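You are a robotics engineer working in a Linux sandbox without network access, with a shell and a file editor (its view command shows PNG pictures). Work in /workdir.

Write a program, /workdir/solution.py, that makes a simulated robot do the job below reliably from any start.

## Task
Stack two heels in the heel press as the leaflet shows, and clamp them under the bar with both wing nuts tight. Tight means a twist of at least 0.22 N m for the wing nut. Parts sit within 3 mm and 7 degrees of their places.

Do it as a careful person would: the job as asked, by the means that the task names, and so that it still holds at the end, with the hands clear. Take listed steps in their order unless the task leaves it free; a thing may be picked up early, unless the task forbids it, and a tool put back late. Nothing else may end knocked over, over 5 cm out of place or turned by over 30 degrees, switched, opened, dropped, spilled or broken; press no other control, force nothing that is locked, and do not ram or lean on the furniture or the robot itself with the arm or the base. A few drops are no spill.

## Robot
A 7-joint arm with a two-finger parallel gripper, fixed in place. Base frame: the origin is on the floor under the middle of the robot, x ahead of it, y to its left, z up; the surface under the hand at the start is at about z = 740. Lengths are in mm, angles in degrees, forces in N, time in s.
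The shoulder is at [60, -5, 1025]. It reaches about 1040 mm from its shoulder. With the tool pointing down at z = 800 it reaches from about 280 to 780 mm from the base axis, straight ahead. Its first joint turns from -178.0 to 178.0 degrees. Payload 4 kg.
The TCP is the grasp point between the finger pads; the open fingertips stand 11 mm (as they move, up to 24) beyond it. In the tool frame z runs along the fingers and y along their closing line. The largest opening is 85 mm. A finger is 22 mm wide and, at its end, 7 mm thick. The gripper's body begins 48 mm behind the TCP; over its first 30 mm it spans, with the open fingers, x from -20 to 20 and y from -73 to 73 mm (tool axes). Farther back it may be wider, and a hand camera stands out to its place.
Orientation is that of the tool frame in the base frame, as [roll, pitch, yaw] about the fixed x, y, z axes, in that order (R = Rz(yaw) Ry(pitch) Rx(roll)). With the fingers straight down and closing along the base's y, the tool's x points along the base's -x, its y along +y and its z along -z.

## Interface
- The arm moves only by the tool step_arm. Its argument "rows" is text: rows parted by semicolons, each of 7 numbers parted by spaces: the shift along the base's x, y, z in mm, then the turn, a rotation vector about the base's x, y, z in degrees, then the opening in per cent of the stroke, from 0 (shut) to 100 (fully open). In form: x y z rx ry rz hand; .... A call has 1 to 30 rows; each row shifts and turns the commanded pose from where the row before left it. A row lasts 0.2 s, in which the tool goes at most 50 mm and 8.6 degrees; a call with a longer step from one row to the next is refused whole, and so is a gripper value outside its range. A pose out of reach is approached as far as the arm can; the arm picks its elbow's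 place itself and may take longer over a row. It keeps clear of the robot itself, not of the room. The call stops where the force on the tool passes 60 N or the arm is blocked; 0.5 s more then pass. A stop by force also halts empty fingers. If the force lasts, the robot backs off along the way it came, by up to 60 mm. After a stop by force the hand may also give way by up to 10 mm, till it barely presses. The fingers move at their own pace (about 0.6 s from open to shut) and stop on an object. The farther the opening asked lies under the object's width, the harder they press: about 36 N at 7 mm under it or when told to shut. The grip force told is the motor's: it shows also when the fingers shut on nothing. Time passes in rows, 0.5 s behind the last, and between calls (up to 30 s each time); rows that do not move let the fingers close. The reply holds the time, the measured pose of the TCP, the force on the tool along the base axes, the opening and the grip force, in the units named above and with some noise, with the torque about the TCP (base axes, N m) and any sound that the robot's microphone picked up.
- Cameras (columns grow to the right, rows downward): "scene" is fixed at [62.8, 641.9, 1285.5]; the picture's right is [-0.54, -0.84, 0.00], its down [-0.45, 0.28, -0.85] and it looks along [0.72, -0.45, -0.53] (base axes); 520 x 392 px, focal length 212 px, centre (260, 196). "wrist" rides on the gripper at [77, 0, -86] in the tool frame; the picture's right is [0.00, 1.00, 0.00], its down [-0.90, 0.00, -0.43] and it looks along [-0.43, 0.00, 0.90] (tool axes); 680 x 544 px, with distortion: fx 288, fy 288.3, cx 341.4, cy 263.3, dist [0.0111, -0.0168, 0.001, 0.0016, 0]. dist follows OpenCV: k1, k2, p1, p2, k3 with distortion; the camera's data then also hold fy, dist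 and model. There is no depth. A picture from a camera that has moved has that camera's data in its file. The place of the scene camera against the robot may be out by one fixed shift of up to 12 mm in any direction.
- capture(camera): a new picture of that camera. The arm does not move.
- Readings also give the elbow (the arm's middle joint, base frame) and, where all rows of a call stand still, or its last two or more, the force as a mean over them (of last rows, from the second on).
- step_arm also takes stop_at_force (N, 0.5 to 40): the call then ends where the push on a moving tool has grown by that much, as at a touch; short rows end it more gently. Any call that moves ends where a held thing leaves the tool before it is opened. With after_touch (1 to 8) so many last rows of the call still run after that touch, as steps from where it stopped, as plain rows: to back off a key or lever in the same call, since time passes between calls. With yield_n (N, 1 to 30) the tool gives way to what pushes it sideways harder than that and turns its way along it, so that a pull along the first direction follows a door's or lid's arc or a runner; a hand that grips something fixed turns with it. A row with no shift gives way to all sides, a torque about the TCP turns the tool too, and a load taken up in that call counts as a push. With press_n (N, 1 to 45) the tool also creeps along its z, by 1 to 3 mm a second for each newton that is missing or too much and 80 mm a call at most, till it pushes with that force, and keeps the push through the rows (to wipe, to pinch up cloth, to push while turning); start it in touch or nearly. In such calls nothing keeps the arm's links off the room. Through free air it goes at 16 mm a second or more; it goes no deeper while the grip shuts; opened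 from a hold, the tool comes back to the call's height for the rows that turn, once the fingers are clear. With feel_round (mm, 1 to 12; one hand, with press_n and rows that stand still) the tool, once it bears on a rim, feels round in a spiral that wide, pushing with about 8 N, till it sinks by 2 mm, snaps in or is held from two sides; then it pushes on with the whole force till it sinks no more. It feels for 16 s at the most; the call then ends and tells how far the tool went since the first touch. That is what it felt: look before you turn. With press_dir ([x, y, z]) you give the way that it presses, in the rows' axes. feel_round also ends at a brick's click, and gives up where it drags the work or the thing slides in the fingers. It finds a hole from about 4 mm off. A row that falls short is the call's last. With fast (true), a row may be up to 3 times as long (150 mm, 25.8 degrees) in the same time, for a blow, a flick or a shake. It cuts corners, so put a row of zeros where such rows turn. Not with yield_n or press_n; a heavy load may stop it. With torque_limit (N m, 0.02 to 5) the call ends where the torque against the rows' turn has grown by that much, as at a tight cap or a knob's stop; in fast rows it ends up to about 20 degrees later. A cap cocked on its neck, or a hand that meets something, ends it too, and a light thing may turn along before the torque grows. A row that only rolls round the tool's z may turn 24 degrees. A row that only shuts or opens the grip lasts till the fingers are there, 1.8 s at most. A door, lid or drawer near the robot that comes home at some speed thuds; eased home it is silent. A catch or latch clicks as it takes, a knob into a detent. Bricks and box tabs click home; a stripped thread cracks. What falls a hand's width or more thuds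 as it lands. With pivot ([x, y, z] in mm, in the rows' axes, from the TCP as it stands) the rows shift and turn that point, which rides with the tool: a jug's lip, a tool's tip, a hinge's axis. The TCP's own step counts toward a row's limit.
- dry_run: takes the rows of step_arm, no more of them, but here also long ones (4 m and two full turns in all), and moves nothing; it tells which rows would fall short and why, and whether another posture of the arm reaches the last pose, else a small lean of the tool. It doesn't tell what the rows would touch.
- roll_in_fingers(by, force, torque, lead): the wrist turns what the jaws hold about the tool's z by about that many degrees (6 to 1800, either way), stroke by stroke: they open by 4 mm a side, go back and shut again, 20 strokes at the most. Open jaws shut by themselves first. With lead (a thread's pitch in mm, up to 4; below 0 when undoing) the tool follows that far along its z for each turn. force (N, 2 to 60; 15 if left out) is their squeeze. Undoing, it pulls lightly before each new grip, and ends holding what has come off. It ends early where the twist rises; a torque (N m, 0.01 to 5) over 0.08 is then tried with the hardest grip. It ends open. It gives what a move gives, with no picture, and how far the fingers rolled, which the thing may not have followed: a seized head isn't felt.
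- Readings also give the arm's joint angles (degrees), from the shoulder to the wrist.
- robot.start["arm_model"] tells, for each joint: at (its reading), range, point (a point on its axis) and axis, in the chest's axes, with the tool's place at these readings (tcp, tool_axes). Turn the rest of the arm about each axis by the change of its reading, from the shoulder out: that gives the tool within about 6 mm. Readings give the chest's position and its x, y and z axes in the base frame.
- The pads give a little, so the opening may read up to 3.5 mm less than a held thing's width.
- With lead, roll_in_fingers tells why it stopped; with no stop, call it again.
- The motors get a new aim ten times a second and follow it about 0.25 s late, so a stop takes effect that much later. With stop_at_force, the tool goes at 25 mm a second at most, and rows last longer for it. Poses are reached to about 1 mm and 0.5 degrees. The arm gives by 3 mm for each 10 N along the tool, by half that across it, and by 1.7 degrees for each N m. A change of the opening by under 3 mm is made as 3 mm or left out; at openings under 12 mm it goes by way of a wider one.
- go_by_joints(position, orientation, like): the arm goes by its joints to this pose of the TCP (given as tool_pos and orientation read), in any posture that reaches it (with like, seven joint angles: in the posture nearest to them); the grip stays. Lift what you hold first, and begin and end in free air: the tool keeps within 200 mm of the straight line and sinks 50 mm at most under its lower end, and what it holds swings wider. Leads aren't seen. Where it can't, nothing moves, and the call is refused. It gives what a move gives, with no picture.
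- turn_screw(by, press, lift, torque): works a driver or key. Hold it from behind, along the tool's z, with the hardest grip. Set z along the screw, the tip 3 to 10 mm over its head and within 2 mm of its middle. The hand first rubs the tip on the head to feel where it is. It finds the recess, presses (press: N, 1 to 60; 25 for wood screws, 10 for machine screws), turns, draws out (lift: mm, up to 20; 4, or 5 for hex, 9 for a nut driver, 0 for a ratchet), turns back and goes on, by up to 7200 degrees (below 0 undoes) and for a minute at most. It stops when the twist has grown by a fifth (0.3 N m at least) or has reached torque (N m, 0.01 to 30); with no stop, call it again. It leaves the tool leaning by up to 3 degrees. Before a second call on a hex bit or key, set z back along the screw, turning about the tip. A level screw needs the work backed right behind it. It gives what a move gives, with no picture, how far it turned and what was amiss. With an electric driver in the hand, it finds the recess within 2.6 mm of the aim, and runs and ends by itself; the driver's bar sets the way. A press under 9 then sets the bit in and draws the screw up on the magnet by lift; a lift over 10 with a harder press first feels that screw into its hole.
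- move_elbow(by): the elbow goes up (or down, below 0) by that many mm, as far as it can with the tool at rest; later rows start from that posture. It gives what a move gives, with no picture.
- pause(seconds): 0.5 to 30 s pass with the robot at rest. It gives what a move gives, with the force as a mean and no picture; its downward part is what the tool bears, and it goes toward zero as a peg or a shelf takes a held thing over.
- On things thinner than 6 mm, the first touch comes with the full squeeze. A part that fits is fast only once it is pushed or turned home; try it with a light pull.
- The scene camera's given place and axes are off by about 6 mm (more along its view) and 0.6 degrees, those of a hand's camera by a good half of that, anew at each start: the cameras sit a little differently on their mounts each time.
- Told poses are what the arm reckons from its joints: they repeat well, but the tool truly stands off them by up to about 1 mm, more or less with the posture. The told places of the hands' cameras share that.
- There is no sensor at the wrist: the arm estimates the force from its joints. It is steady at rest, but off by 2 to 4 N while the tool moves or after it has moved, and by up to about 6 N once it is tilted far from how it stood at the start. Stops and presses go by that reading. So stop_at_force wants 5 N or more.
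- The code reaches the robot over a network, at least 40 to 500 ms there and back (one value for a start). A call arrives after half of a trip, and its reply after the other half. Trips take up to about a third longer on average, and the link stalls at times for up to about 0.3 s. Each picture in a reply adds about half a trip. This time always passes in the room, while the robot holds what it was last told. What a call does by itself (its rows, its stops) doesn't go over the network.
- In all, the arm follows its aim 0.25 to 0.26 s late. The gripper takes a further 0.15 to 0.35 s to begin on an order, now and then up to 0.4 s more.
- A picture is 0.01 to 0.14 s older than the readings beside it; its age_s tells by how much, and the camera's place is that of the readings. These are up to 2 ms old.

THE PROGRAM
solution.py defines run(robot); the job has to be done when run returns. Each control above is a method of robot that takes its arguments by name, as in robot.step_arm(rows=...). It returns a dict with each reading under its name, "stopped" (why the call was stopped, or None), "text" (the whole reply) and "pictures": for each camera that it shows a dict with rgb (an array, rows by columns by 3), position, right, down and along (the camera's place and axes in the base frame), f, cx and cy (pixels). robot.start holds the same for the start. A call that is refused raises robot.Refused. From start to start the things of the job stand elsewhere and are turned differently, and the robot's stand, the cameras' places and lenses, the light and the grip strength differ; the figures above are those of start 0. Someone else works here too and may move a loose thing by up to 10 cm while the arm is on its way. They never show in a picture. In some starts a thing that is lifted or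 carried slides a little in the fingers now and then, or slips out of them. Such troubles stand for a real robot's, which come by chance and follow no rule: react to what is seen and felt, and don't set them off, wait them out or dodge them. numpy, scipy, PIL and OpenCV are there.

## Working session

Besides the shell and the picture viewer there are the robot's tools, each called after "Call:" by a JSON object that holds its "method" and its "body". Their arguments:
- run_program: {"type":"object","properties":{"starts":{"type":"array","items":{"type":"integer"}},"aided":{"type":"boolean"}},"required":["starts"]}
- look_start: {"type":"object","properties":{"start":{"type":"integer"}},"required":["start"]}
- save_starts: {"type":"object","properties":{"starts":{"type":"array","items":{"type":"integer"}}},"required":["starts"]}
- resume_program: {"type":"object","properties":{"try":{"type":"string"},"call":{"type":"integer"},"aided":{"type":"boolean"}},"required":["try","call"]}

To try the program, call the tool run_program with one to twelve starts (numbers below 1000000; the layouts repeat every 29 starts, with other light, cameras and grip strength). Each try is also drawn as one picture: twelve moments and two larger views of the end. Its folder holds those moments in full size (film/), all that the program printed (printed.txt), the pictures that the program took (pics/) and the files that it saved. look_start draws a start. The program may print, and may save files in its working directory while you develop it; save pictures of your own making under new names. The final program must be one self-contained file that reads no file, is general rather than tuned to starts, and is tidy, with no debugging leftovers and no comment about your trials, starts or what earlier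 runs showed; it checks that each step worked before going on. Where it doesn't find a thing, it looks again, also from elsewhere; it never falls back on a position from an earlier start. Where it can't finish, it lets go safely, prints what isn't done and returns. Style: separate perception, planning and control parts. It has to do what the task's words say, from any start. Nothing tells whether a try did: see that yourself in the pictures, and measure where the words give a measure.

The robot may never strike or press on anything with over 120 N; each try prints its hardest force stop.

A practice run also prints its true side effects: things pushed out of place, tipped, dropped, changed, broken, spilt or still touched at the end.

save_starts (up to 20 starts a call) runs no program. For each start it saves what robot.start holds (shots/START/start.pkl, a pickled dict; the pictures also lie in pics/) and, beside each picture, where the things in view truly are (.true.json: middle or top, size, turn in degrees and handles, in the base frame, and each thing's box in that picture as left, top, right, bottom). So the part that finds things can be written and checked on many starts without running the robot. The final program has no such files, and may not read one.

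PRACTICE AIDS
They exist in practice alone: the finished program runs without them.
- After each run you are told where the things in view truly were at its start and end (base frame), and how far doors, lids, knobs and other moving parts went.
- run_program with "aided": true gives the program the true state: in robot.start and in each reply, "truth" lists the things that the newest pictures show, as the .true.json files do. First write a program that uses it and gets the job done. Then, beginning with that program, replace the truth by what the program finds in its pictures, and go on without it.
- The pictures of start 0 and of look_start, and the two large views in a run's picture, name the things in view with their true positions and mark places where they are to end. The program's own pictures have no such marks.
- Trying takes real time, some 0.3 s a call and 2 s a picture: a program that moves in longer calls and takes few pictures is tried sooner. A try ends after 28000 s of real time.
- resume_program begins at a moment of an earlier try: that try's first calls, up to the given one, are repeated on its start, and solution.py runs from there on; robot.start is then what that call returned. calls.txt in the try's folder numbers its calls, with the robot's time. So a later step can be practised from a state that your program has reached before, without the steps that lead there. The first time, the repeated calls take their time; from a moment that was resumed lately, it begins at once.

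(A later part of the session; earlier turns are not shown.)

```bash
cd /workdir; cat src/p2*.py
```

```text
# ======================================================================================
# Planning
# ======================================================================================

UPPER_ARM, FOREARM, WRIST_TO_TCP = 420.8, 314.4, 309.5
ROAMING_Z = 1080.0
HOPELESS = 30.0  # The doubt of a grip that cannot do what it is meant for.


def arm_demands(tool):
    """What a tool pose asks of the arm with its elbow up: stretch, joints 1, 2 and 4, the wrist's bend and twist."""
    wrist = apply(tool, (0, 0, -WRIST_TO_TCP)) - SHOULDER
    span = np.linalg.norm(wrist)
    q1 = np.degrees(np.arctan2(wrist[1], wrist[0]))
    q4 = np.arccos(np.clip((span ** 2 - UPPER_ARM ** 2 - FOREARM ** 2) / (2 * UPPER_ARM * FOREARM), -1, 1))
    q2 = np.degrees(np.arccos(wrist[2] / span) - np.arcsin(np.clip(FOREARM * np.sin(q4) / span, -1, 1)))
    forearm = (turn(z=q1) @ turn(y=q2 + np.degrees(q4)))[:3, 2]
    bend = np.degrees(np.arccos(np.clip(forearm @ tool[:3, 2], -1, 1)))
    return span, q1, q2, np.degrees(q4), bend, wrap(yaw_of(tool @ DOWN) - q1)


def twist_of(tool):
    return arm_demands(tool)[5]


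def reachable(tool, slack=0.0):
    span, *_, bend, twist = arm_demands(tool)
    return 295 - slack < span < UPPER_ARM + FOREARM - 14 + slack and bend < 102 + slack and abs(twist) < 150 + slack


def strain(tool):
    """How far a pose is from the arm's easiest: about 1 for a quarter turn of the wrist."""
    span, *_, bend, twist = arm_demands(tool)
    return (twist / 90) ** 2 + (max(0, bend - 60) / 30) ** 2 + (max(0, span - 680) / 40) ** 2


def posture(tool):
    """Joint angles, with the elbow up, for a pose in which the fingers point about downward."""
    _, q1, q2, q4, bend, twist = arm_demands(tool)
    return [q1, q2, 0.0, q4, 0.0, bend, twist]


def between(start, goal, stride=35.0, swing=7.5, laps=0):
    """Poses along a straight line, the last being the goal; laps adds whole turns about the vertical."""
    yaw = wrap(yaw_of(goal) - yaw_of(start)) + 360 * laps
    lean = difference(start, turn(z=-yaw) @ goal)[3:]
    count = max(1, int(np.ceil(max(distance(start, goal) / stride, (abs(yaw) + np.linalg.norm(lean)) / swing))))
    poses = []
    for share in np.arange(1, count + 1) / count:
        pose = turn(z=share * yaw) @ turn(*(share * lean)) @ start
        pose[:3, 3] = (1 - share) * start[:3, 3] + share * goal[:3, 3]
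        poses.append(pose)
    return poses


def azimuth(point):
    return float(np.degrees(np.arctan2(point[1] - SHOULDER[1], point[0] - SHOULDER[0])))


def overlook(point, heading=None, height=ROAMING_Z):
    """A high pose in reach from which the camera looks down on a place on the bench."""
    outward = azimuth(point)
    heading = outward if heading is None else heading
    for back in range(0, 900, 15):
        pose = level(point[0], point[1], 0, outward) @ shift(x=-back)
        pose = tool_pose(apply(level(*pose[:3, 3], heading), (-70, 0, height)), heading, 18)
        if reachable(pose):
            return pose
    return tool_pose(apply(level(*SHOULDER[:2], 0, outward), (450, 0, ROAMING_Z)), outward, 18)


def press_points():
    posts = [((STUD_X, y, 0), 4.0, STUD_HEIGHT) for y in STUD_PLACES]
    posts += [((0, y + hole, 0), 2.0, PIN_HEIGHT) for y in HEEL_PLACES for hole in PIN_HOLES]
    grid = np.meshgrid(*(np.linspace(-half, half, int(half // 3)) for half in PLATE[1]), 0)
    top = np.stack(grid, -1).reshape(-1, 3)
    walls = [along_polygon(PLATE, 6.0)[0] - (0, 0, z) for z in np.linspace(0, PLATE_HEIGHT, 4)]
    return np.concatenate([top, *walls] + [circle(foot, radius, 6)[0] + (0, 0, z) for foot, radius, height in posts
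                                           for z in np.linspace(0, height, 12)])


def leaflet_points():
    half, depth, height = LEAFLET
    along, across = (grid.ravel() for grid in np.meshgrid(np.linspace(0, 2, 39), np.linspace(-half, half, 29)))
    return np.c_[along * depth, across, height * (1 - abs(along - 1))]


class Scene:
    """What is known of the bench: the press, the leaflet, the parts, and points that the bench is known to bear."""

    def __init__(self, press, leaflet):
        self.press, self.leaflet = press, leaflet
        self.floor = press[2, 3] - PLATE_HEIGHT
        self.loose, self.placed, self.failures = [], [], []
        self.footing = apply(press, np.c_[PLATE, np.zeros(4)])[:, :2]
        self.fixed = [(apply(press, press_points()), 0.0)]
        if leaflet is not None:
            self.fixed.append((apply(leaflet, leaflet_points()), 8.0))

    def add(self, part):
        self.loose.append(part)
        self.footing = np.r_[self.footing, [part.middle[:2]]]

    @property
    def known(self):
        return self.loose + self.placed

    @property
    def travel_z(self):
        """The height at which the TCP passes over the studs, and over a nut that is on one."""
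        return self.press[2, 3] + STUD_HEIGHT + 45 + 13 * any(part.kind is NUT for part in self.placed)

    def missing(self):
        """The kinds of which not all parts are accounted for."""
        known = [part.kind for part in self.known]
        return [kind for kind in KINDS if known.count(kind) < sum(step[0] is kind for step in STEPS)]

    def in_sight(self, eye, point, on_bench):
        """Whether a point is on the job's stretch of the bench and not behind the leaflet.

        For a point on the bench itself, neither the press nor what is in it may be in the way.
        """
        x, y, _ = apply(inverse(self.press), point)
        ray = point + np.linspace(0, 1, 80)[:, None] * (eye - point)
        hidden = (np.abs(apply(inverse(self.press), ray)) < (*PLATE[1], 30)).all(1)
        hidden |= mismatch(ray, [self.press[:3, 3]] + [part.middle for part in self.placed]) < 22
        hidden &= on_bench
        if self.leaflet is not None:
            depth, across, z = apply(inverse(self.leaflet), ray).T
            hidden |= (abs(across) < LEAFLET[0]) & (z < LEAFLET[2] * (1 - abs(depth / LEAFLET[1] - 1)))
        return abs(y) < 570 and abs(x) < 380 and not hidden.any()

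    def inland(self, point):
        """How far a point lies inside the stretch that the bench is known to bear."""
        return cv2.pointPolygonTest(cv2.convexHull(np.float32(self.footing)), np.float32(point[:2]).tolist(), True)

    def lies_free(self, part):
        """Whether a part is so far from other things that it cannot be leaning on them."""
        points = self.obstacles([part])
        return mismatch(apply(part.pose, part.kind.hull)[:, :2], points[points[:, 2] < self.floor + 25, :2]).min() > 3.5

    def fences(self):
        """Other people's things may stand to the left and right of the job's; the hand keeps out of there."""
        across = apply(inverse(self.press), np.c_[self.footing, np.zeros(len(self.footing))])[:, 1]
        grid = np.meshgrid(np.arange(-300, 301, 15), (min(across.min(), -400) - 100, max(across.max(), 400) + 100),
                           np.arange(0, 181, 15))
        return apply(self.press, np.stack(grid, -1).reshape(-1, 3))

    def obstacles(self, without=()):
        """Points on things, each with the room to leave around it."""
        groups = self.fixed + [(self.fences(), 8.0)]
        groups += [(apply(part.pose, part.kind.shell), 0.0) for part in self.known if part not in without]
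        return np.concatenate([np.c_[points, np.full(len(points), room)] for points, room in groups])

    def place_of(self, kind, side):
        """Where a part is to end, on the left (0) or the right (1) of the press."""
        if kind is NUT:
            return self.press @ shift(STUD_X, STUD_PLACES[side], STUD_HEIGHT)
        height = sum(layer.thickness for layer in LAYERS[:KINDS.index(kind)])
        return self.press @ (shift(STUD_X, 0, height) if kind is BAR else shift(0, HEEL_PLACES[side], height))


def clearance(tool, opening, obstacles, floor):
    """The least gap between the hand and things, less the room due; only the fingers' ends may come close."""
    boxes = hand_boxes(round(opening))
    room = np.where(boxes[:, 1, 2] > fingertip_z(round(opening)) - 10, 0.0, 4.0)
    drop = np.minimum(boxes[:, 0] * tool[2, :3], boxes[:, 1] * tool[2, :3]).sum(1)
    heights = tool[2, 3] + drop - floor
    least = (heights - room)[(room > 0) | (heights < -1)].min()
    local = apply(inverse(tool), obstacles[:, :3])
    near = (np.abs(local[:, 0] - 25) < 115) & (np.abs(local[:, 1]) < 130) & (local[:, 2] < 60)
    if near.any():
        gaps = np.maximum(boxes[:, 0] - local[near, None], local[near, None] - boxes[:, 1]).clip(0)
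        least = min(least, (np.linalg.norm(gaps, axis=2) - room - obstacles[near, 3:]).min())
    return least


@dataclass
class Grip:
    """The tool's pose for taking a part, how doubtful that grip is, and the opening to come down with.

    The rest is the attitude in which the part can be set down on the bench again; the way is for a drag.
    """
    part: Part
    pinch: Pinch
    tilt: float
    tool: np.ndarray
    doubt: float
    rest: np.ndarray
    opening: float = STROKE
    way: tuple = (0, 0, 0)

    @property
    def held(self):
        return inverse(self.tool) @ self.part.pose

    @property
    def manner(self):
        return self.part.kind, self.pinch, self.tilt


def grip_on(part, pinch, tilt, floor):
    """The grip whose pads cover a pinch, with their lowest corner just off the floor.

    A lying nut may have one wing on the floor, so there the corner goes right down, close under the wing tips;
    other pinches of it lie midway across the pads.
    """
    point = apply(part.pose, pinch.point)
    height = point[2] - floor - (-0.5 if part.lying else 6.0 if part.kind is NUT else 0.9)
    sine, cosine = np.sin(np.radians(abs(tilt))), np.cos(np.radians(tilt))
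    if not part.lying:
        inset = max(5.0, 11 - abs(tilt) / 5)
    else:
        inset = height / (sine + cosine) if pinch.fits_press else height / max(2 * sine, height / 11)
    depth = (height - inset * sine) / cosine
    tool = tool_pose(point, yaw_of(part.pose @ pinch.jaws), tilt)
    tool = tool @ shift(np.sign(tilt) * (11 - inset), 0, depth - fingertip_z(pinch.width))
    rest = inverse(level(*part.pose[:2, 3], floor, yaw_of(part.pose))) @ part.pose if part.lying else np.eye(4)
    return Grip(part, pinch, tilt, tool, pinch.doubt + abs(tilt) / 7, rest)


def room_at(scene, obstacles, tool, width):
    """The widest useful opening with which the hand can come down to a pose, and the gap left; or None."""
    if not (reachable(tool) and reachable(at_height(tool, scene.travel_z))):
        return None
    best = None
    for play in (7.0, 4.5, 2.5):
        wide = min(width + 2 * play, STROKE)
        gap = min(clearance(backed(tool, up), opening, obstacles, scene.floor)
                  for up, opening in ((0, wide), (0, width), (12, wide), (40, wide)))
        if gap > 1.2 and (best is None or min(gap, play) > best[1]):
            best = wide, min(gap, play)
        if gap > play:
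            break
    return best


# The ways in which the hand can lean when it sets a part down.
ATTITUDES = np.array([turn(x=roll) @ tool_pose((0, 0, 0), 0, tilt)
                      for roll in (0, 40, -40) for tilt in range(-54, 63, 2)])


def righted(grip):
    """A grip with the rest that brings its part nearest to the right way up, as far as the hand can lean.

    A part that is let go with some lean drops the rest of the way; if the lean is too great, the doubt is too.
    """
    part, poses = grip.part, ATTITUDES @ grip.held
    leans = np.array([part.lean(pose) for pose in poses])
    for index in np.argsort(leans + 25 * np.abs(ATTITUDES[:, 2, 1]) + 3 * ATTITUDES[:, 2, 2]):
        height = -apply(poses[index], part.kind.hull)[:, 2].min()
        tool = raised(ATTITUDES[index], height)
        if min(clearance(tool, grip.pinch.width + play, np.zeros((0, 4)), 0) for play in (0, 14)) > 5:
            share = leans[index] / (39 if part.kind is NUT else 62 if part.kind is BAR else 77)
            doubt = grip.doubt + 10 * share ** 2 + HOPELESS * (share > 1)
            return replace(grip, rest=raised(poses[index], height), doubt=doubt)
    return replace(grip, doubt=np.inf)


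def onward_grips(scene, part):
    """Grips with which a part can go straight to the press; if it is the wrong way up, those that can right it."""
    if not part.wrong_way_up:
        return [grip_on(part, pinch, tilt, scene.floor) for pinch in part.kind.pinches if pinch.fits_press
                for tilt in ((0,) if part.kind is NUT else (0, 10))]
    tilts = (-30, -20, -10, 0, 20, 28, 35, 45, 55) if part.lying else (52, 58)
    grips = [righted(grip_on(part, pinch, tilt, scene.floor)) for pinch in part.kind.pinches[:4] for tilt in tilts]
    return [grip for grip in grips if grip.doubt < HOPELESS]


def deepest_grips(scene, part, pinches):
    """Grips on a part in any attitude: for each pinch that is not too steep, each tilt and each offset, the deepest.

    The fingers can also take a nut's wings level, if they reach down to the lower one.
    """
    own = np.c_[apply(part.pose, part.kind.hull), np.zeros(len(part.kind.hull))]
    obstacles = scene.obstacles([part])
    obstacles = obstacles[np.linalg.norm(obstacles[:, :3] - part.middle, axis=1) < 330]
    rest = shift(*-part.pose[:2, 3], -own[:, 2].min()) @ part.pose
    for pinch, tilt, aside in itertools.product(pinches, (0, 15, -15, 30, -30, 45), (0, 4, -4, 8, -8)):
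        jaws = part.pose @ pinch.jaws
        slope = np.degrees(np.arcsin(jaws[2, 1]))
        ways = [(slope, depth) for depth in (9, 7, 5, 3.8, 2) if abs(slope) < 45]
        if part.kind is NUT and 1 < abs(slope) < 25:
            ways.append((0, 7))
        for roll, depth in ways:
            tool = level(*jaws[:3, 3], yaw_of(jaws)) @ turn(x=roll) @ tool_pose((0, 0, 0), 0, tilt)
            tool = tool @ shift(aside, 0, depth - fingertip_z(pinch.width))
            if (clearance(tool, pinch.width + 5, obstacles, scene.floor) > 1.2
                    and clearance(tool, pinch.width + 12, own, 0) > 1.2):
                doubt = pinch.doubt + (abs(tilt) + abs(slope)) / 10 + max(0, 5 - depth) + abs(aside) / 3
                yield Grip(part, pinch, tilt, tool, doubt, rest)
                break


def askew_grips(scene, part):
    """Grips with which a fallen part can be put on the bench."""
    return [righted(grip) for grip in deepest_grips(scene, part, part.kind.fallen_pinches)]


def rough_grips(scene, part):
    """Level grips across a whole part, in any direction; it turns in the fingers as they shut."""
    pinches = []
    for line in circle((0, 0, 0), 1, 24)[1] @ part.pose[:3, :3]:
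        along = (part.kind.hull - part.kind.middle) @ line
        point = part.kind.middle + line * (along.max() + along.min()) / 2
        yaw, roll = np.degrees([np.arctan2(-line[0], line[1]), np.arcsin(line[2])])
        pinches.append(Pinch(tuple(point), yaw, np.ptp(along), np.ptp(along) / 8, roll=roll, rough=True))
    return list(deepest_grips(scene, part, [pinch for pinch in pinches if pinch.width < STROKE - 12]))


def ways_out(scene, part):
    """Straight ways along which a part meets nothing and gets more room, each with its gain; the best first.

    If there are ways that surely end where it can be gripped, only a few of those are given.
    """
    obstacles, hull = scene.obstacles([part]), apply(part.pose, part.kind.hull)
    beside = (obstacles[:, 2] > hull[:, 2].min() + 2) & (obstacles[:, 2] < hull[:, 2].max() + 10)
    tree, lengths, ways = cKDTree(obstacles[beside, :2]), np.arange(0, 81, 5), []
    for direction in circle((0, 0, 0), 1, 24)[1]:
        gaps = np.array([tree.query(hull[:, :2] + length * direction[:2])[0].min() for length in lengths])
        inland = np.array([scene.inland(part.middle + length * direction) for length in lengths])
        free = np.cumprod((gaps > np.minimum(gaps[0] + lengths / 10, 6) - 1.5) & (inland > -30))
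        gains = np.minimum(gaps, 70) - gaps[0] + 0.6 * np.minimum(inland, 0) - lengths / 10
        ways += [(gains[index], lengths[index] * direction) for index in (4, 7, 11, 16) if free[index]]
    ways.sort(key=lambda way: -way[0])

    def handy(way):
        return not part.askew and all(
            best_grip(scene, shifting_grips(scene, replace(part, pose=shift(*(share * way[1])) @ part.pose)), [part])
            for share in (0.75, 1))

    return list(itertools.islice(filter(handy, ways), 4)) or [way for way in ways if way[0] > 4]


def dragging_grips(scene, part):
    """Poses in which the shut fingertips press on a part's top, to draw it out to where it has more room."""
    obstacles, ways, grips = scene.obstacles([part]), ways_out(scene, part), []
    points, (x, y, _) = apply(part.pose, part.kind.shell), apply(part.pose, part.kind.core)
    point = x, y, points[np.linalg.norm(points[:, :2] - (x, y), axis=1) < 16, 2].max()
    for heading, tilt in itertools.product(range(0, 360, 15), (0, 15, -15, 30, 45)):
        tool = tool_pose(point, azimuth(point) + heading, tilt) @ shift(11 * np.sign(tilt), 0, -fingertip_z(0))
        for gain, way in ways if room_at(scene, obstacles, tool, 0) else ():
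            if all(room_at(scene, obstacles, shift(*(share * way)) @ tool, 0) for share in (0.3, 0.6, 1)):
                doubt = abs(tilt) / 3 - gain / 5
                grips.append(Grip(part, Pinch((0, 0, 0), 0, 0), tilt, tool, doubt, part.pose, way=way))
                break
    return grips


def shifting_grips(scene, part):
    """All grips with which a part can be moved to another place on the bench."""
    pinches = part.kind.pinches + (NUT.lying_pinches if part.lying else [])
    return [grip_on(part, pinch, tilt, scene.floor) for pinch in pinches for tilt in pinch.tilts]


def best_grip(scene, grips, without=()):
    """Of some grips on one part, the surest one that has room and has not failed twice; or None."""
    best, best_score = None, -np.inf
    obstacles = scene.obstacles([*(grip.part for grip in grips), *without])
    for grip in grips:
        room, failures = room_at(scene, obstacles, grip.tool, grip.pinch.width), scene.failures.count(grip.manner)
        if room is not None and failures < 2 and reachable(hover_for(scene, grip.tool)):
            score = room[1] - grip.doubt - strain(grip.tool) - 3 * failures
            if score > best_score:
                best, best_score, grip.opening = grip, score, room[0]
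    return best


def free_spots(scene, part):
    """Points on the bench among the job's things, the roomiest and handiest first, with the room around each."""
    x, y = (grid.ravel() for grid in np.meshgrid(np.arange(-260, 161, 20), np.arange(-440, 441, 20)))
    spots = apply(at_height(scene.press, scene.floor), np.c_[x, y, 0 * x])
    inside = np.array([scene.inland(spot) for spot in spots])
    room = cKDTree(scene.obstacles([part])[:, :2]).query(spots[:, :2])[0]
    reach = np.linalg.norm(spots[:, :2] - SHOULDER[:2], axis=1)
    usable = (inside > 0) & (room > 40) & (reach > 360) & (reach < 690)
    score = np.minimum(room, 80) + np.minimum(inside, 40) - abs(reach - 520) / 8
    score -= np.linalg.norm(spots - part.middle, axis=1) / 25
    return spots[usable][np.argsort(-score[usable])]


def plan_set_down(scene, part, held, width, rest, avoid=()):
    """Where to set a held part down, resting in a given way, so that it can go on from there.

    Returns the part's pose and the opening for letting go, or None.
    """
    obstacles = scene.obstacles([part])
    tree = cKDTree(obstacles[:, :2])
    for spot in free_spots(scene, part)[:150]:
        if any(np.linalg.norm(spot[:2] - point[:2]) < 110 for point in avoid):
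            continue
        options = []
        for yaw in azimuth(spot) + np.arange(0, 360, 30):
            pose = resting(part.kind, rest, spot, yaw, scene.floor)
            there, tool = Part(part.kind, pose), pose @ inverse(held)
            if not reachable(tool) or tree.query(apply(there.pose, part.kind.hull)[:, :2])[0].min() < 15:
                continue
            room = room_at(scene, obstacles, raised(tool, 2), width)
            if part.kind is not NUT:
                flat = resting(part.kind, np.eye(4), spot, yaw, scene.floor)
                there = Part(part.kind, flat, flipped=part.lean(rest) > 90)
            plain = [grip for grip in onward_grips(scene, there) if there.wrong_way_up or grip.tilt == 0]
            onward = room and room[1] > 4 and best_grip(scene, plain, [part])
            if onward and onward.opening > onward.pinch.width + 8:
                options.append((strain(tool) + strain(onward.tool) + onward.doubt, pose, room[0]))
        if options:
            return min(options, key=lambda option: option[0])[1:]
    return None


def viewpoints(scene, point):
    """Poses from which the camera sees a place closely and from different sides."""
    frame = level(*point, azimuth(point))
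    poses = [overlook(apply(frame, (x, y, 0)), azimuth(point), scene.travel_z + 60)
             for x, y in ((30, 95), (30, -95), (-110, -70), (-110, 70))]
    return [pose for pose in poses if clearance(pose, STROKE, scene.obstacles(), scene.floor) > 5]


def hover_for(scene, tool):
    """A pose at travel height from which the camera has a clear view of what a grip aims at."""
    return at_height(tool @ shift(z=-110), scene.travel_z)


def plan_route(scene, start, goal, opening, load=None):
    """Poses that lead at travel height, or else higher, to above a goal, clear of things and within the joints' ranges.

    The load holds points of what is carried, in the tool frame.
    """
    obstacles = scene.obstacles()
    obstacles = obstacles[obstacles[:, 2] > scene.floor + 30]
    tree = cKDTree(obstacles[:, :3])

    def passable(poses):
        if not all(reachable(pose, slack=10) for pose in poses):
            return False
        return all(clearance(pose, opening, obstacles, scene.floor) > 0
                   and (load is None or tree.query(apply(pose, load))[0].min() > 6)
                   for a, b in zip(poses, poses[1:]) for pose in between(a, b, 12))

    def eased(pose, inward, upright):
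        point = pose[:3, 3] - apply(turn(z=azimuth(pose[:3, 3])), (inward, 0, 0))
        return tool_pose(point, yaw_of(pose @ DOWN)) if upright else shift(*(point - pose[:3, 3])) @ pose

    # Turning while tilted would flip the wrist, so the hand straightens up for the way.
    tilted = min(slant_of(start), slant_of(goal)) < 163 and np.linalg.norm(difference(start, goal)[3:]) > 20
    ways = sorted(itertools.product((0, 60, 130, 200), (0, 60, 130, 200), (1,) if tilted else (0, 1)), key=sum)
    for extra, (ins, outs, upright), bulge, laps in itertools.product((0, 50), ways, (False, True), (0, 1, -1)):
        first, last = (at_height(pose, max(pose[2, 3], scene.travel_z + extra)) for pose in (start, goal))
        a, b = eased(first, ins, upright), eased(last, outs, upright)
        middle = between(a, b, laps=laps)
        if bulge:
            middle = [on_arc(pose, a, b, (index + 1) / len(middle)) for index, pose in enumerate(middle)]
        poses = between(first, a) + middle + between(b, last)
        if passable(poses):
            return between(start, first) + poses
    return None


def on_arc(pose, start, goal, share):
    """A pose of a straight way, pushed out so that its distance from the shoulder changes evenly."""
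    radii = [np.linalg.norm(each[:2, 3] - SHOULDER[:2]) for each in (pose, start, goal)]
    outward = (1 - share) * radii[1] + share * radii[2] - radii[0]
    return shift(*apply(turn(z=azimuth(pose[:3, 3])), (outward, 0, 0))) @ pose


def screwed(pose, nut, angle):
    """A pose after it has followed a nut down its thread by an angle."""
    return shift(*nut[:2, 3], -LEAD * angle / 360) @ turn(z=-angle) @ shift(*-nut[:2, 3]) @ pose


def hub_grip(nut):
    """The tool's pose for turning a nut: the pads take its hub, and their edges drive the wings.

    Of the two such poses, it is the one that leaves the wrist more travel for screwing down.
    """
    point = apply(nut, (0, 0, NUT.LENGTH / 2 + fingertip_z(2 * NUT.RADIUS)))
    return max((tool_pose(point, yaw_of(nut) + yaw) for yaw in (90, -90)), key=lambda pose: wrap(twist_of(pose) + 45))


def moving_grips(scene, part):
    return (askew_grips if part.askew else shifting_grips)(scene, part)


def in_the_way(scene, part):
    """The loose parts that leave no room for the grip which a part would otherwise offer."""
    others = [other for other in scene.loose if other is not part]
    grip = best_grip(scene, moving_grips(scene, part), others)
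    return [other for other in others if grip is not None and not room_at(
        scene, scene.obstacles([part] + [each for each in others if each is not other]), grip.tool, grip.pinch.width)]


def next_grip(scene, kind):
    """The grip that brings the job on, and the family that it is of; or None.

    What has fallen is put on the bench first. A part that cannot go to the press as it lies is moved to a handier
    place. If there is no room for that either, what is in the way is moved; or else the part is dragged out, or
    gripped roughly.
    """
    fallen = sorted((part for part in scene.loose if part.askew), key=lambda part: -part.middle[2])
    parts = fallen or sorted((part for part in scene.loose if part.kind is kind), key=lambda part: part.wrong_way_up)
    choices = itertools.chain(((part, onward_grips) for part in parts if not part.askew),
                              ((part, moving_grips) for part in parts),
                              ((other, moving_grips) for part in parts for other in in_the_way(scene, part)),
                              ((part, family) for family in (dragging_grips, rough_grips) for part in parts))
    for part, family in choices:
        grip = best_grip(scene, family(scene, part))
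        if grip is not None:
            return grip, family
    return None
```

```bash
cd /workdir; cat src/p3*.py; sed -n 1,250p src/p4*.py
```

```text
# ======================================================================================
# Control
# ======================================================================================

class Arm:
    """Moves the tool through poses, works the fingers and takes pictures."""

    def __init__(self, robot):
        self.robot = robot
        self.mount = np.eye(4)
        self._read(robot.start)
        self.tool_from_camera = inverse(told_camera(robot.start["pictures"]["wrist"])) @ self.pose
        self.asked = min(self.opening, STROKE)
        self._lose_aim()

    def _read(self, reply):
        self.reply = reply
        self.pose = shift(*reply["tool_pos"])
        self.pose[:3, :3] = Rotation.from_euler("xyz", reply["orientation"], degrees=True).as_matrix()
        self.opening = float(reply["gripper_width"])
        self.joints = np.array(reply["joint angles"], float)

    def _call(self, control, **arguments):
        try:
            self._read(control(**arguments))
        except self.robot.Refused as refusal:
            self._lose_aim()
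            raise Trouble(f"the robot refused a move ({refusal})") from refusal

    def _lose_aim(self):
        """The commanded pose is not told; after a stop it is estimated anew from where the tool rests."""
        self.aim, self.landings = self.pose.copy(), 1

    def _send(self, poses, **options):
        """One call of step_arm; returns why it stopped, or None. The robot takes shifts in tenths of a mm."""
        rows = []
        for pose in poses:
            row = difference(self.aim, pose)
            row = np.r_[row[:3].round(1), row[3:].round(2)]
            self.aim = stepped(self.aim, row)
            rows.append(" ".join(f"{value:.2f}" for value in (*row, np.clip(100 * self.asked / STROKE, 0, 100))))
        self._call(self.robot.step_arm, rows=";".join(rows), **options)
        if self.reply["stopped"]:
            self._lose_aim()
        return self.reply["stopped"]

    def travel(self, poses):
        """Go through poses in free air and come to rest."""
        poses = poses + poses[-1:] * 2
        for first in range(0, len(poses), 30):
            stopped = self._send(poses[first:first + 30])
            error = difference(self.aim, self.pose)
            if stopped or np.linalg.norm(error[:3]) > 6 or np.linalg.norm(error[3:]) > 3:
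                self._lose_aim()
                raise Trouble(f"the arm did not get through ({stopped or 'it fell short'})")
        self.landings += 1
        self.aim = stepped(self.aim, error / min(self.landings, 12))

    def move(self, goal, stride=35.0):
        self.travel(between(self.aim, goal, stride))

    def feel(self, goal, force, stride=2.5):
        """Go slowly straight to a pose, ending early at a touch; returns how far short the tool stayed."""
        poses = between(self.aim, goal, stride)
        for first in range(0, len(poses), 30):
            if self._send(poses[first:first + 30], stop_at_force=force):
                break
        return self.pose[2, 3] - goal[2, 3]

    def work_fingers(self, opening):
        if abs(opening - self.asked) > 0.5:
            self.asked = opening
            self._send([self.aim])

    def settle(self):
        """Stand still till the fingers have come to rest."""
        self._send([self.aim] * 4)

    def twist(self, poses, torque):
        """Turn through up to 30 poses, until the torque has grown by an amount; returns whether it did."""
        stopped = self._send(poses, torque_limit=torque)
        if stopped and "torque" not in stopped:
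            raise Trouble(f"the wrist did not get round ({stopped})")
        return bool(stopped)

    def lean(self, by):
        """Shift the commanded pose up or down while the tool is held fast, so that it pulls or pushes."""
        self._send([raised(self.aim, by)] * 3)

    def raise_elbow(self):
        self._call(self.robot.move_elbow, by=400)
        self._lose_aim()

    @property
    def holds_something(self):
        return self.opening > self.asked + 3.5

    @property
    def wrist_flipped(self):
        return self.joints[5] < 0 and slant_of(self.pose) > 160

    def swing_to(self, goal):
        """Go by joints, high above the bench, into the posture with the elbow up; failing that, go straight."""
        angles = Rotation.from_matrix(goal[:3, :3]).as_euler("xyz", degrees=True)
        try:
            self._call(self.robot.go_by_joints, position=goal[:3, 3].tolist(), orientation=angles.tolist(),
                       like=[float(q) for q in posture(goal)])
            self._lose_aim()
        except Trouble:
            self.move(goal)

    def look(self):
        picture = self.robot.capture(camera="wrist")["pictures"]["wrist"]
        return View(picture, told_camera(picture) @ self.tool_from_camera, self.opening, self.mount)


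# ======================================================================================
# The job
# ======================================================================================

# Places to look down on, about the press.
OVERVIEW = ((0, 330), (0, -330), (110, 0))
SEARCH = ((0, 0), (-130, -200), (-130, 200), (120, 250), (-120, 450), (120, -250), (-120, -450))

# Tool poses for calibrating the camera: x, y and z about the press, heading and tilt.
CALIBRATION = ((-60, 0, 200, 0, 0), (-60, 0, 110, 0, 0), (-70, 0, 130, 0, 25),
               (-25, 30, 150, -80, 0), (-25, -30, 150, 80, 0), (-30, 0, 130, 135, 0))

# The twist (N m) at which a wing nut is left: well over the 0.22 asked for, since the arm reads it only roughly.
TIGHT_TORQUE = 0.65


@dataclass
class Load:
    """A part in the fingers: where it is pinched, its pose in the tool frame, and how it can be set down."""
    part: Part
    pinch: Pinch
    held: np.ndarray
    rest: np.ndarray

    def tool_for(self, pose):
        return pose @ inverse(self.held)


class Job:
    """Finds the things, brings each part to its place and checks it there."""

    def __init__(self, robot):
        self.robot, self.arm = robot, Arm(robot)
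        self.scene = self.load = None

    # ---- Looking around ----

    def find_press(self):
        """Look where the first picture shows something like the press, then all along the bench."""
        arm = self.arm
        first = View(self.robot.start["pictures"]["wrist"], arm.pose, arm.opening, arm.mount)
        places = [pose[:3, 3] for pose in plate_candidates(first)[:2]]
        places += [apply(level(*SHOULDER[:2], 0, angle), (560, 0, 0)) for angle in (0, 35, -35, 70, -70)]
        arm.move(at_height(arm.aim, max(arm.aim[2, 3], ROAMING_Z + 30)))
        for place in places:
            arm.swing_to(overlook(place))
            view = arm.look()
            for guess in plate_candidates(view)[:3]:
                fit = fit_press(view, guess)
                if fit.support > 0.55 and fit.seen > 0.7:
                    return fit.pose, view
        raise Trouble("the heel press was not found")

    def get_bearings(self):
        """Find the press, the leaflet and the parts, and calibrate the camera on the press."""
        arm = self.arm
        press, view = self.find_press()
        views, close = [view], []
        for x, y in OVERVIEW:
            arm.move(overlook(apply(press, (x, y, 0)), yaw_of(press)), 45)
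            views.append(arm.look())
        for x, y, z, heading, tilt in CALIBRATION:
            pose = tool_pose(apply(press, (x, y, z)), yaw_of(press) + heading, tilt)
            if reachable(pose, slack=14):
                arm.move(pose, 45)
                close.append(arm.look())
        arm.mount, press = calibrate(close, press)
        for view in views + close:
            view.remount(arm.mount)
        self.scene = Scene(press, find_leaflet(views, press))
        for view in views + close:
            self.note_parts(view)
        self.search(())
        return True

    def look_from(self, pose):
        """The view from a pose, or None if there is no clear way to it."""
        route = plan_route(self.scene, self.arm.aim, pose, self.arm.opening)
        if route is None:
            return None
        self.arm.travel(route)
        return self.arm.look()

    def note_parts(self, view):
        """Add the missing parts that a view shows lying free; returns the colours and places of those that do not."""
        scene, doubtful = self.scene, []

        def allowed(point):
            return scene.in_sight(view.eye, point, on_bench=True) and all(
                np.linalg.norm(point - part.middle) > 18 for part in scene.loose)

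        colours = {kind.colour for kind in scene.missing()}
        for part in find_parts(view, [kind for kind in KINDS if kind.colour in colours], allowed, scene.floor):
            if not scene.lies_free(part):
                doubtful.append((part.kind.colour, part.middle))
            elif part.kind in scene.missing():
                scene.add(part)
        return doubtful

    def locate(self, view, part):
        """Update a resting part's pose from a view, or else forget the part; returns whether it was there."""
        pose = find_again(view, part, self.scene.floor)
        if pose is None:
            self.scene.loose.remove(part)
        else:
            part.pose = pose
        return pose is not None

    def check_parts(self, view, place):
        """Forget the loose parts about a place that a view should show but does not."""
        for part in list(self.scene.loose):
            if np.linalg.norm(part.middle[:2] - place[:2]) < 200 and view.sees(apply(part.pose, part.kind.hull)).all():
                if part.askew:
                    self.scene.loose.remove(part)
                else:
                    self.locate(view, part)

    def inspect(self, colour, point):
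        """Look closely and from several sides for a missing part of a colour, however it lies."""
        scene, views = self.scene, []
        kinds = [kind for kind in scene.missing() if kind.colour == colour]
        for pose in viewpoints(scene, point) if kinds else ():
            views += filter(None, [self.look_from(pose)])
        part = find_fallen(views, kinds, point, scene.known, scene.floor) if len(views) > 1 else None
        if part is not None:
            scene.add(part)

    def search(self, points):
        """Look down on a first point, then on further ones and all over the bench until all parts are accounted for.

        If none is missing at first, something may have been moved. Last of all, the press is looked at closely.
        """
        scene, inspected = self.scene, []
        complete = not scene.missing()
        places = [apply(scene.press, (x, y, 0)) for x, y in SEARCH + OVERVIEW]
        for index, place in enumerate([*points, *places]):
            if not scene.missing() and (index or not points):
                return
            view = self.look_from(overlook(place))
            if view is None:
                continue
            if complete:
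                self.check_parts(view, place)
            suspects = self.note_parts(view)
            for kind in scene.missing():
                marks = [point for point in stains(view, kind.colour, scene.known, scene.floor)
                         if scene.in_sight(view.eye, point, on_bench=False)]
                marks.sort(key=lambda point: np.linalg.norm(point[:2] - place[:2]))
                if kind is BAR and index <= len(points):
                    marks = [place]
                suspects += [(kind.colour, point) for point in marks[:2]]
            for colour, point in suspects:
                if all(colour != other or np.linalg.norm(point[:2] - done[:2]) > 30 for other, done in inspected):
                    inspected.append((colour, point))
                    self.inspect(colour, point)
        for kind, side in STEPS:
            if kind in scene.missing():
                self.inspect(kind.colour, scene.place_of(kind, side)[:3, 3])

    # ---- Handling parts ----

    def go_over(self, goal):
        """Travel to above a tool pose."""
        arm, load = self.arm, self.load
        carried = None if load is None else apply(load.held, load.part.kind.hull)
        route = plan_route(self.scene, arm.aim, goal, arm.opening, carried)
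        if route is None:
            raise Trouble("no clear way was found for the hand")
        arm.travel(route)

    def rise(self):
        arm = self.arm
        if arm.aim[2, 3] < self.scene.travel_z - 5:
            first = between(arm.aim, raised(arm.aim, 5), 2.5)
            arm.travel(first + between(first[-1], at_height(arm.aim, self.scene.travel_z), 20))

    def right_wrist(self):
        """A wrist that has flipped over comes back when the elbow is raised with the hand stretched out."""
        heading = azimuth(self.scene.press[:3, 3])
        point = apply(level(*SHOULDER[:2], 0, heading), (580, 0, self.scene.travel_z + 70))
        self.go_over(tool_pose(point, heading, 55))
        self.arm.raise_elbow()
        self.arm.move(tool_pose(point, heading))

    def aim(self, grip, family):
        """Look closely at a resting part; returns the grip as it now has to be, or None if it must be planned anew."""
        arm, scene, part = self.arm, self.scene, grip.part
        arm.work_fingers(grip.opening)
        self.go_over(hover_for(scene, grip.tool))
        view = arm.look()
        if not self.locate(view, part):
            raise Trouble(f"the {part.kind.name} is not where it was seen")
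        part.flipped = part.kind is TIP and is_flipped(view, part)
        return best_grip(scene, [other for other in family(scene, part) if other.tilt == grip.tilt
                                 and np.linalg.norm(difference(grip.tool, other.tool)[3:]) < 20])

    def take(self, grip):
        """Grip a part and lift it."""
        arm, scene, part, tool = self.arm, self.scene, grip.part, grip.tool
        arm.work_fingers(grip.opening)
        self.go_over(backed(tool, 20))
        arm.move(backed(tool, 20))
        if arm.feel(tool, 8) > 2.5:
            raise Trouble(f"the fingers met something beside the {part.kind.name}")
        arm.work_fingers(0 if grip.pinch.rough else max(0, grip.pinch.width - 9))
        if not (1.5 if grip.pinch.rough else grip.pinch.width - 5) < arm.opening < grip.pinch.width + 3:
            raise Trouble(f"the fingers did not shut on the {part.kind.name} as they should")
        held = inverse(arm.pose) @ part.pose
        self.load = Load(part, grip.pinch, shift(y=-apply(held, grip.pinch.point)[1]) @ held, grip.rest)
        scene.loose.remove(part)
        self.rise()

    def drag(self, grip):
        """Press the shut fingertips on a part, draw it along the bench and look where it has got to."""
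        arm, part = self.arm, grip.part
        arm.work_fingers(0)
        self.go_over(grip.tool)
        arm.move(raised(grip.tool, 15))
        if not 0.5 < arm.feel(raised(grip.tool, -10), 6, 1.0) < 20:
            raise Trouble(f"the fingertips did not come down on the {part.kind.name}")
        arm.lean(-4.5)
        arm.feel(shift(*grip.way) @ arm.aim, 15, 3.0)
        self.rise()
        self.scene.loose.remove(part)
        self.search([part.middle + grip.way])

    def see_load(self):
        """Check that the part has not slid in the fingers; returns whether it was made out there.

        A heel's layer was measured better on the bench than it can be in the hand.
        """
        load, view = self.load, self.arm.look()
        fit = fit_held(view, load.part.kind, view.tool @ load.held, load.pinch)
        seen, pinch = inverse(view.tool) @ fit.pose, shift(*load.pinch.point)
        moved = difference(load.held @ pinch, seen @ pinch)
        if np.linalg.norm(moved[:3]) > 2.4 or np.linalg.norm(moved[3:]) > 4:
            load.held = shift(z=3) @ load.held
            raise Trouble(f"the {load.part.kind.name} has slid in the fingers")
        if fit.support > 0.6 and load.part.kind not in LAYERS:
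            load.held = seen
        return fit.support > 0.45

    def carry_over(self, place):
        """Bring the held part over a place; returns the tool's pose for putting it there."""
        self.go_over(self.load.tool_for(place))
        if not self.see_load():
            raise Trouble(f"the {self.load.part.kind.name} was not made out in the fingers")
        return self.load.tool_for(place)
```

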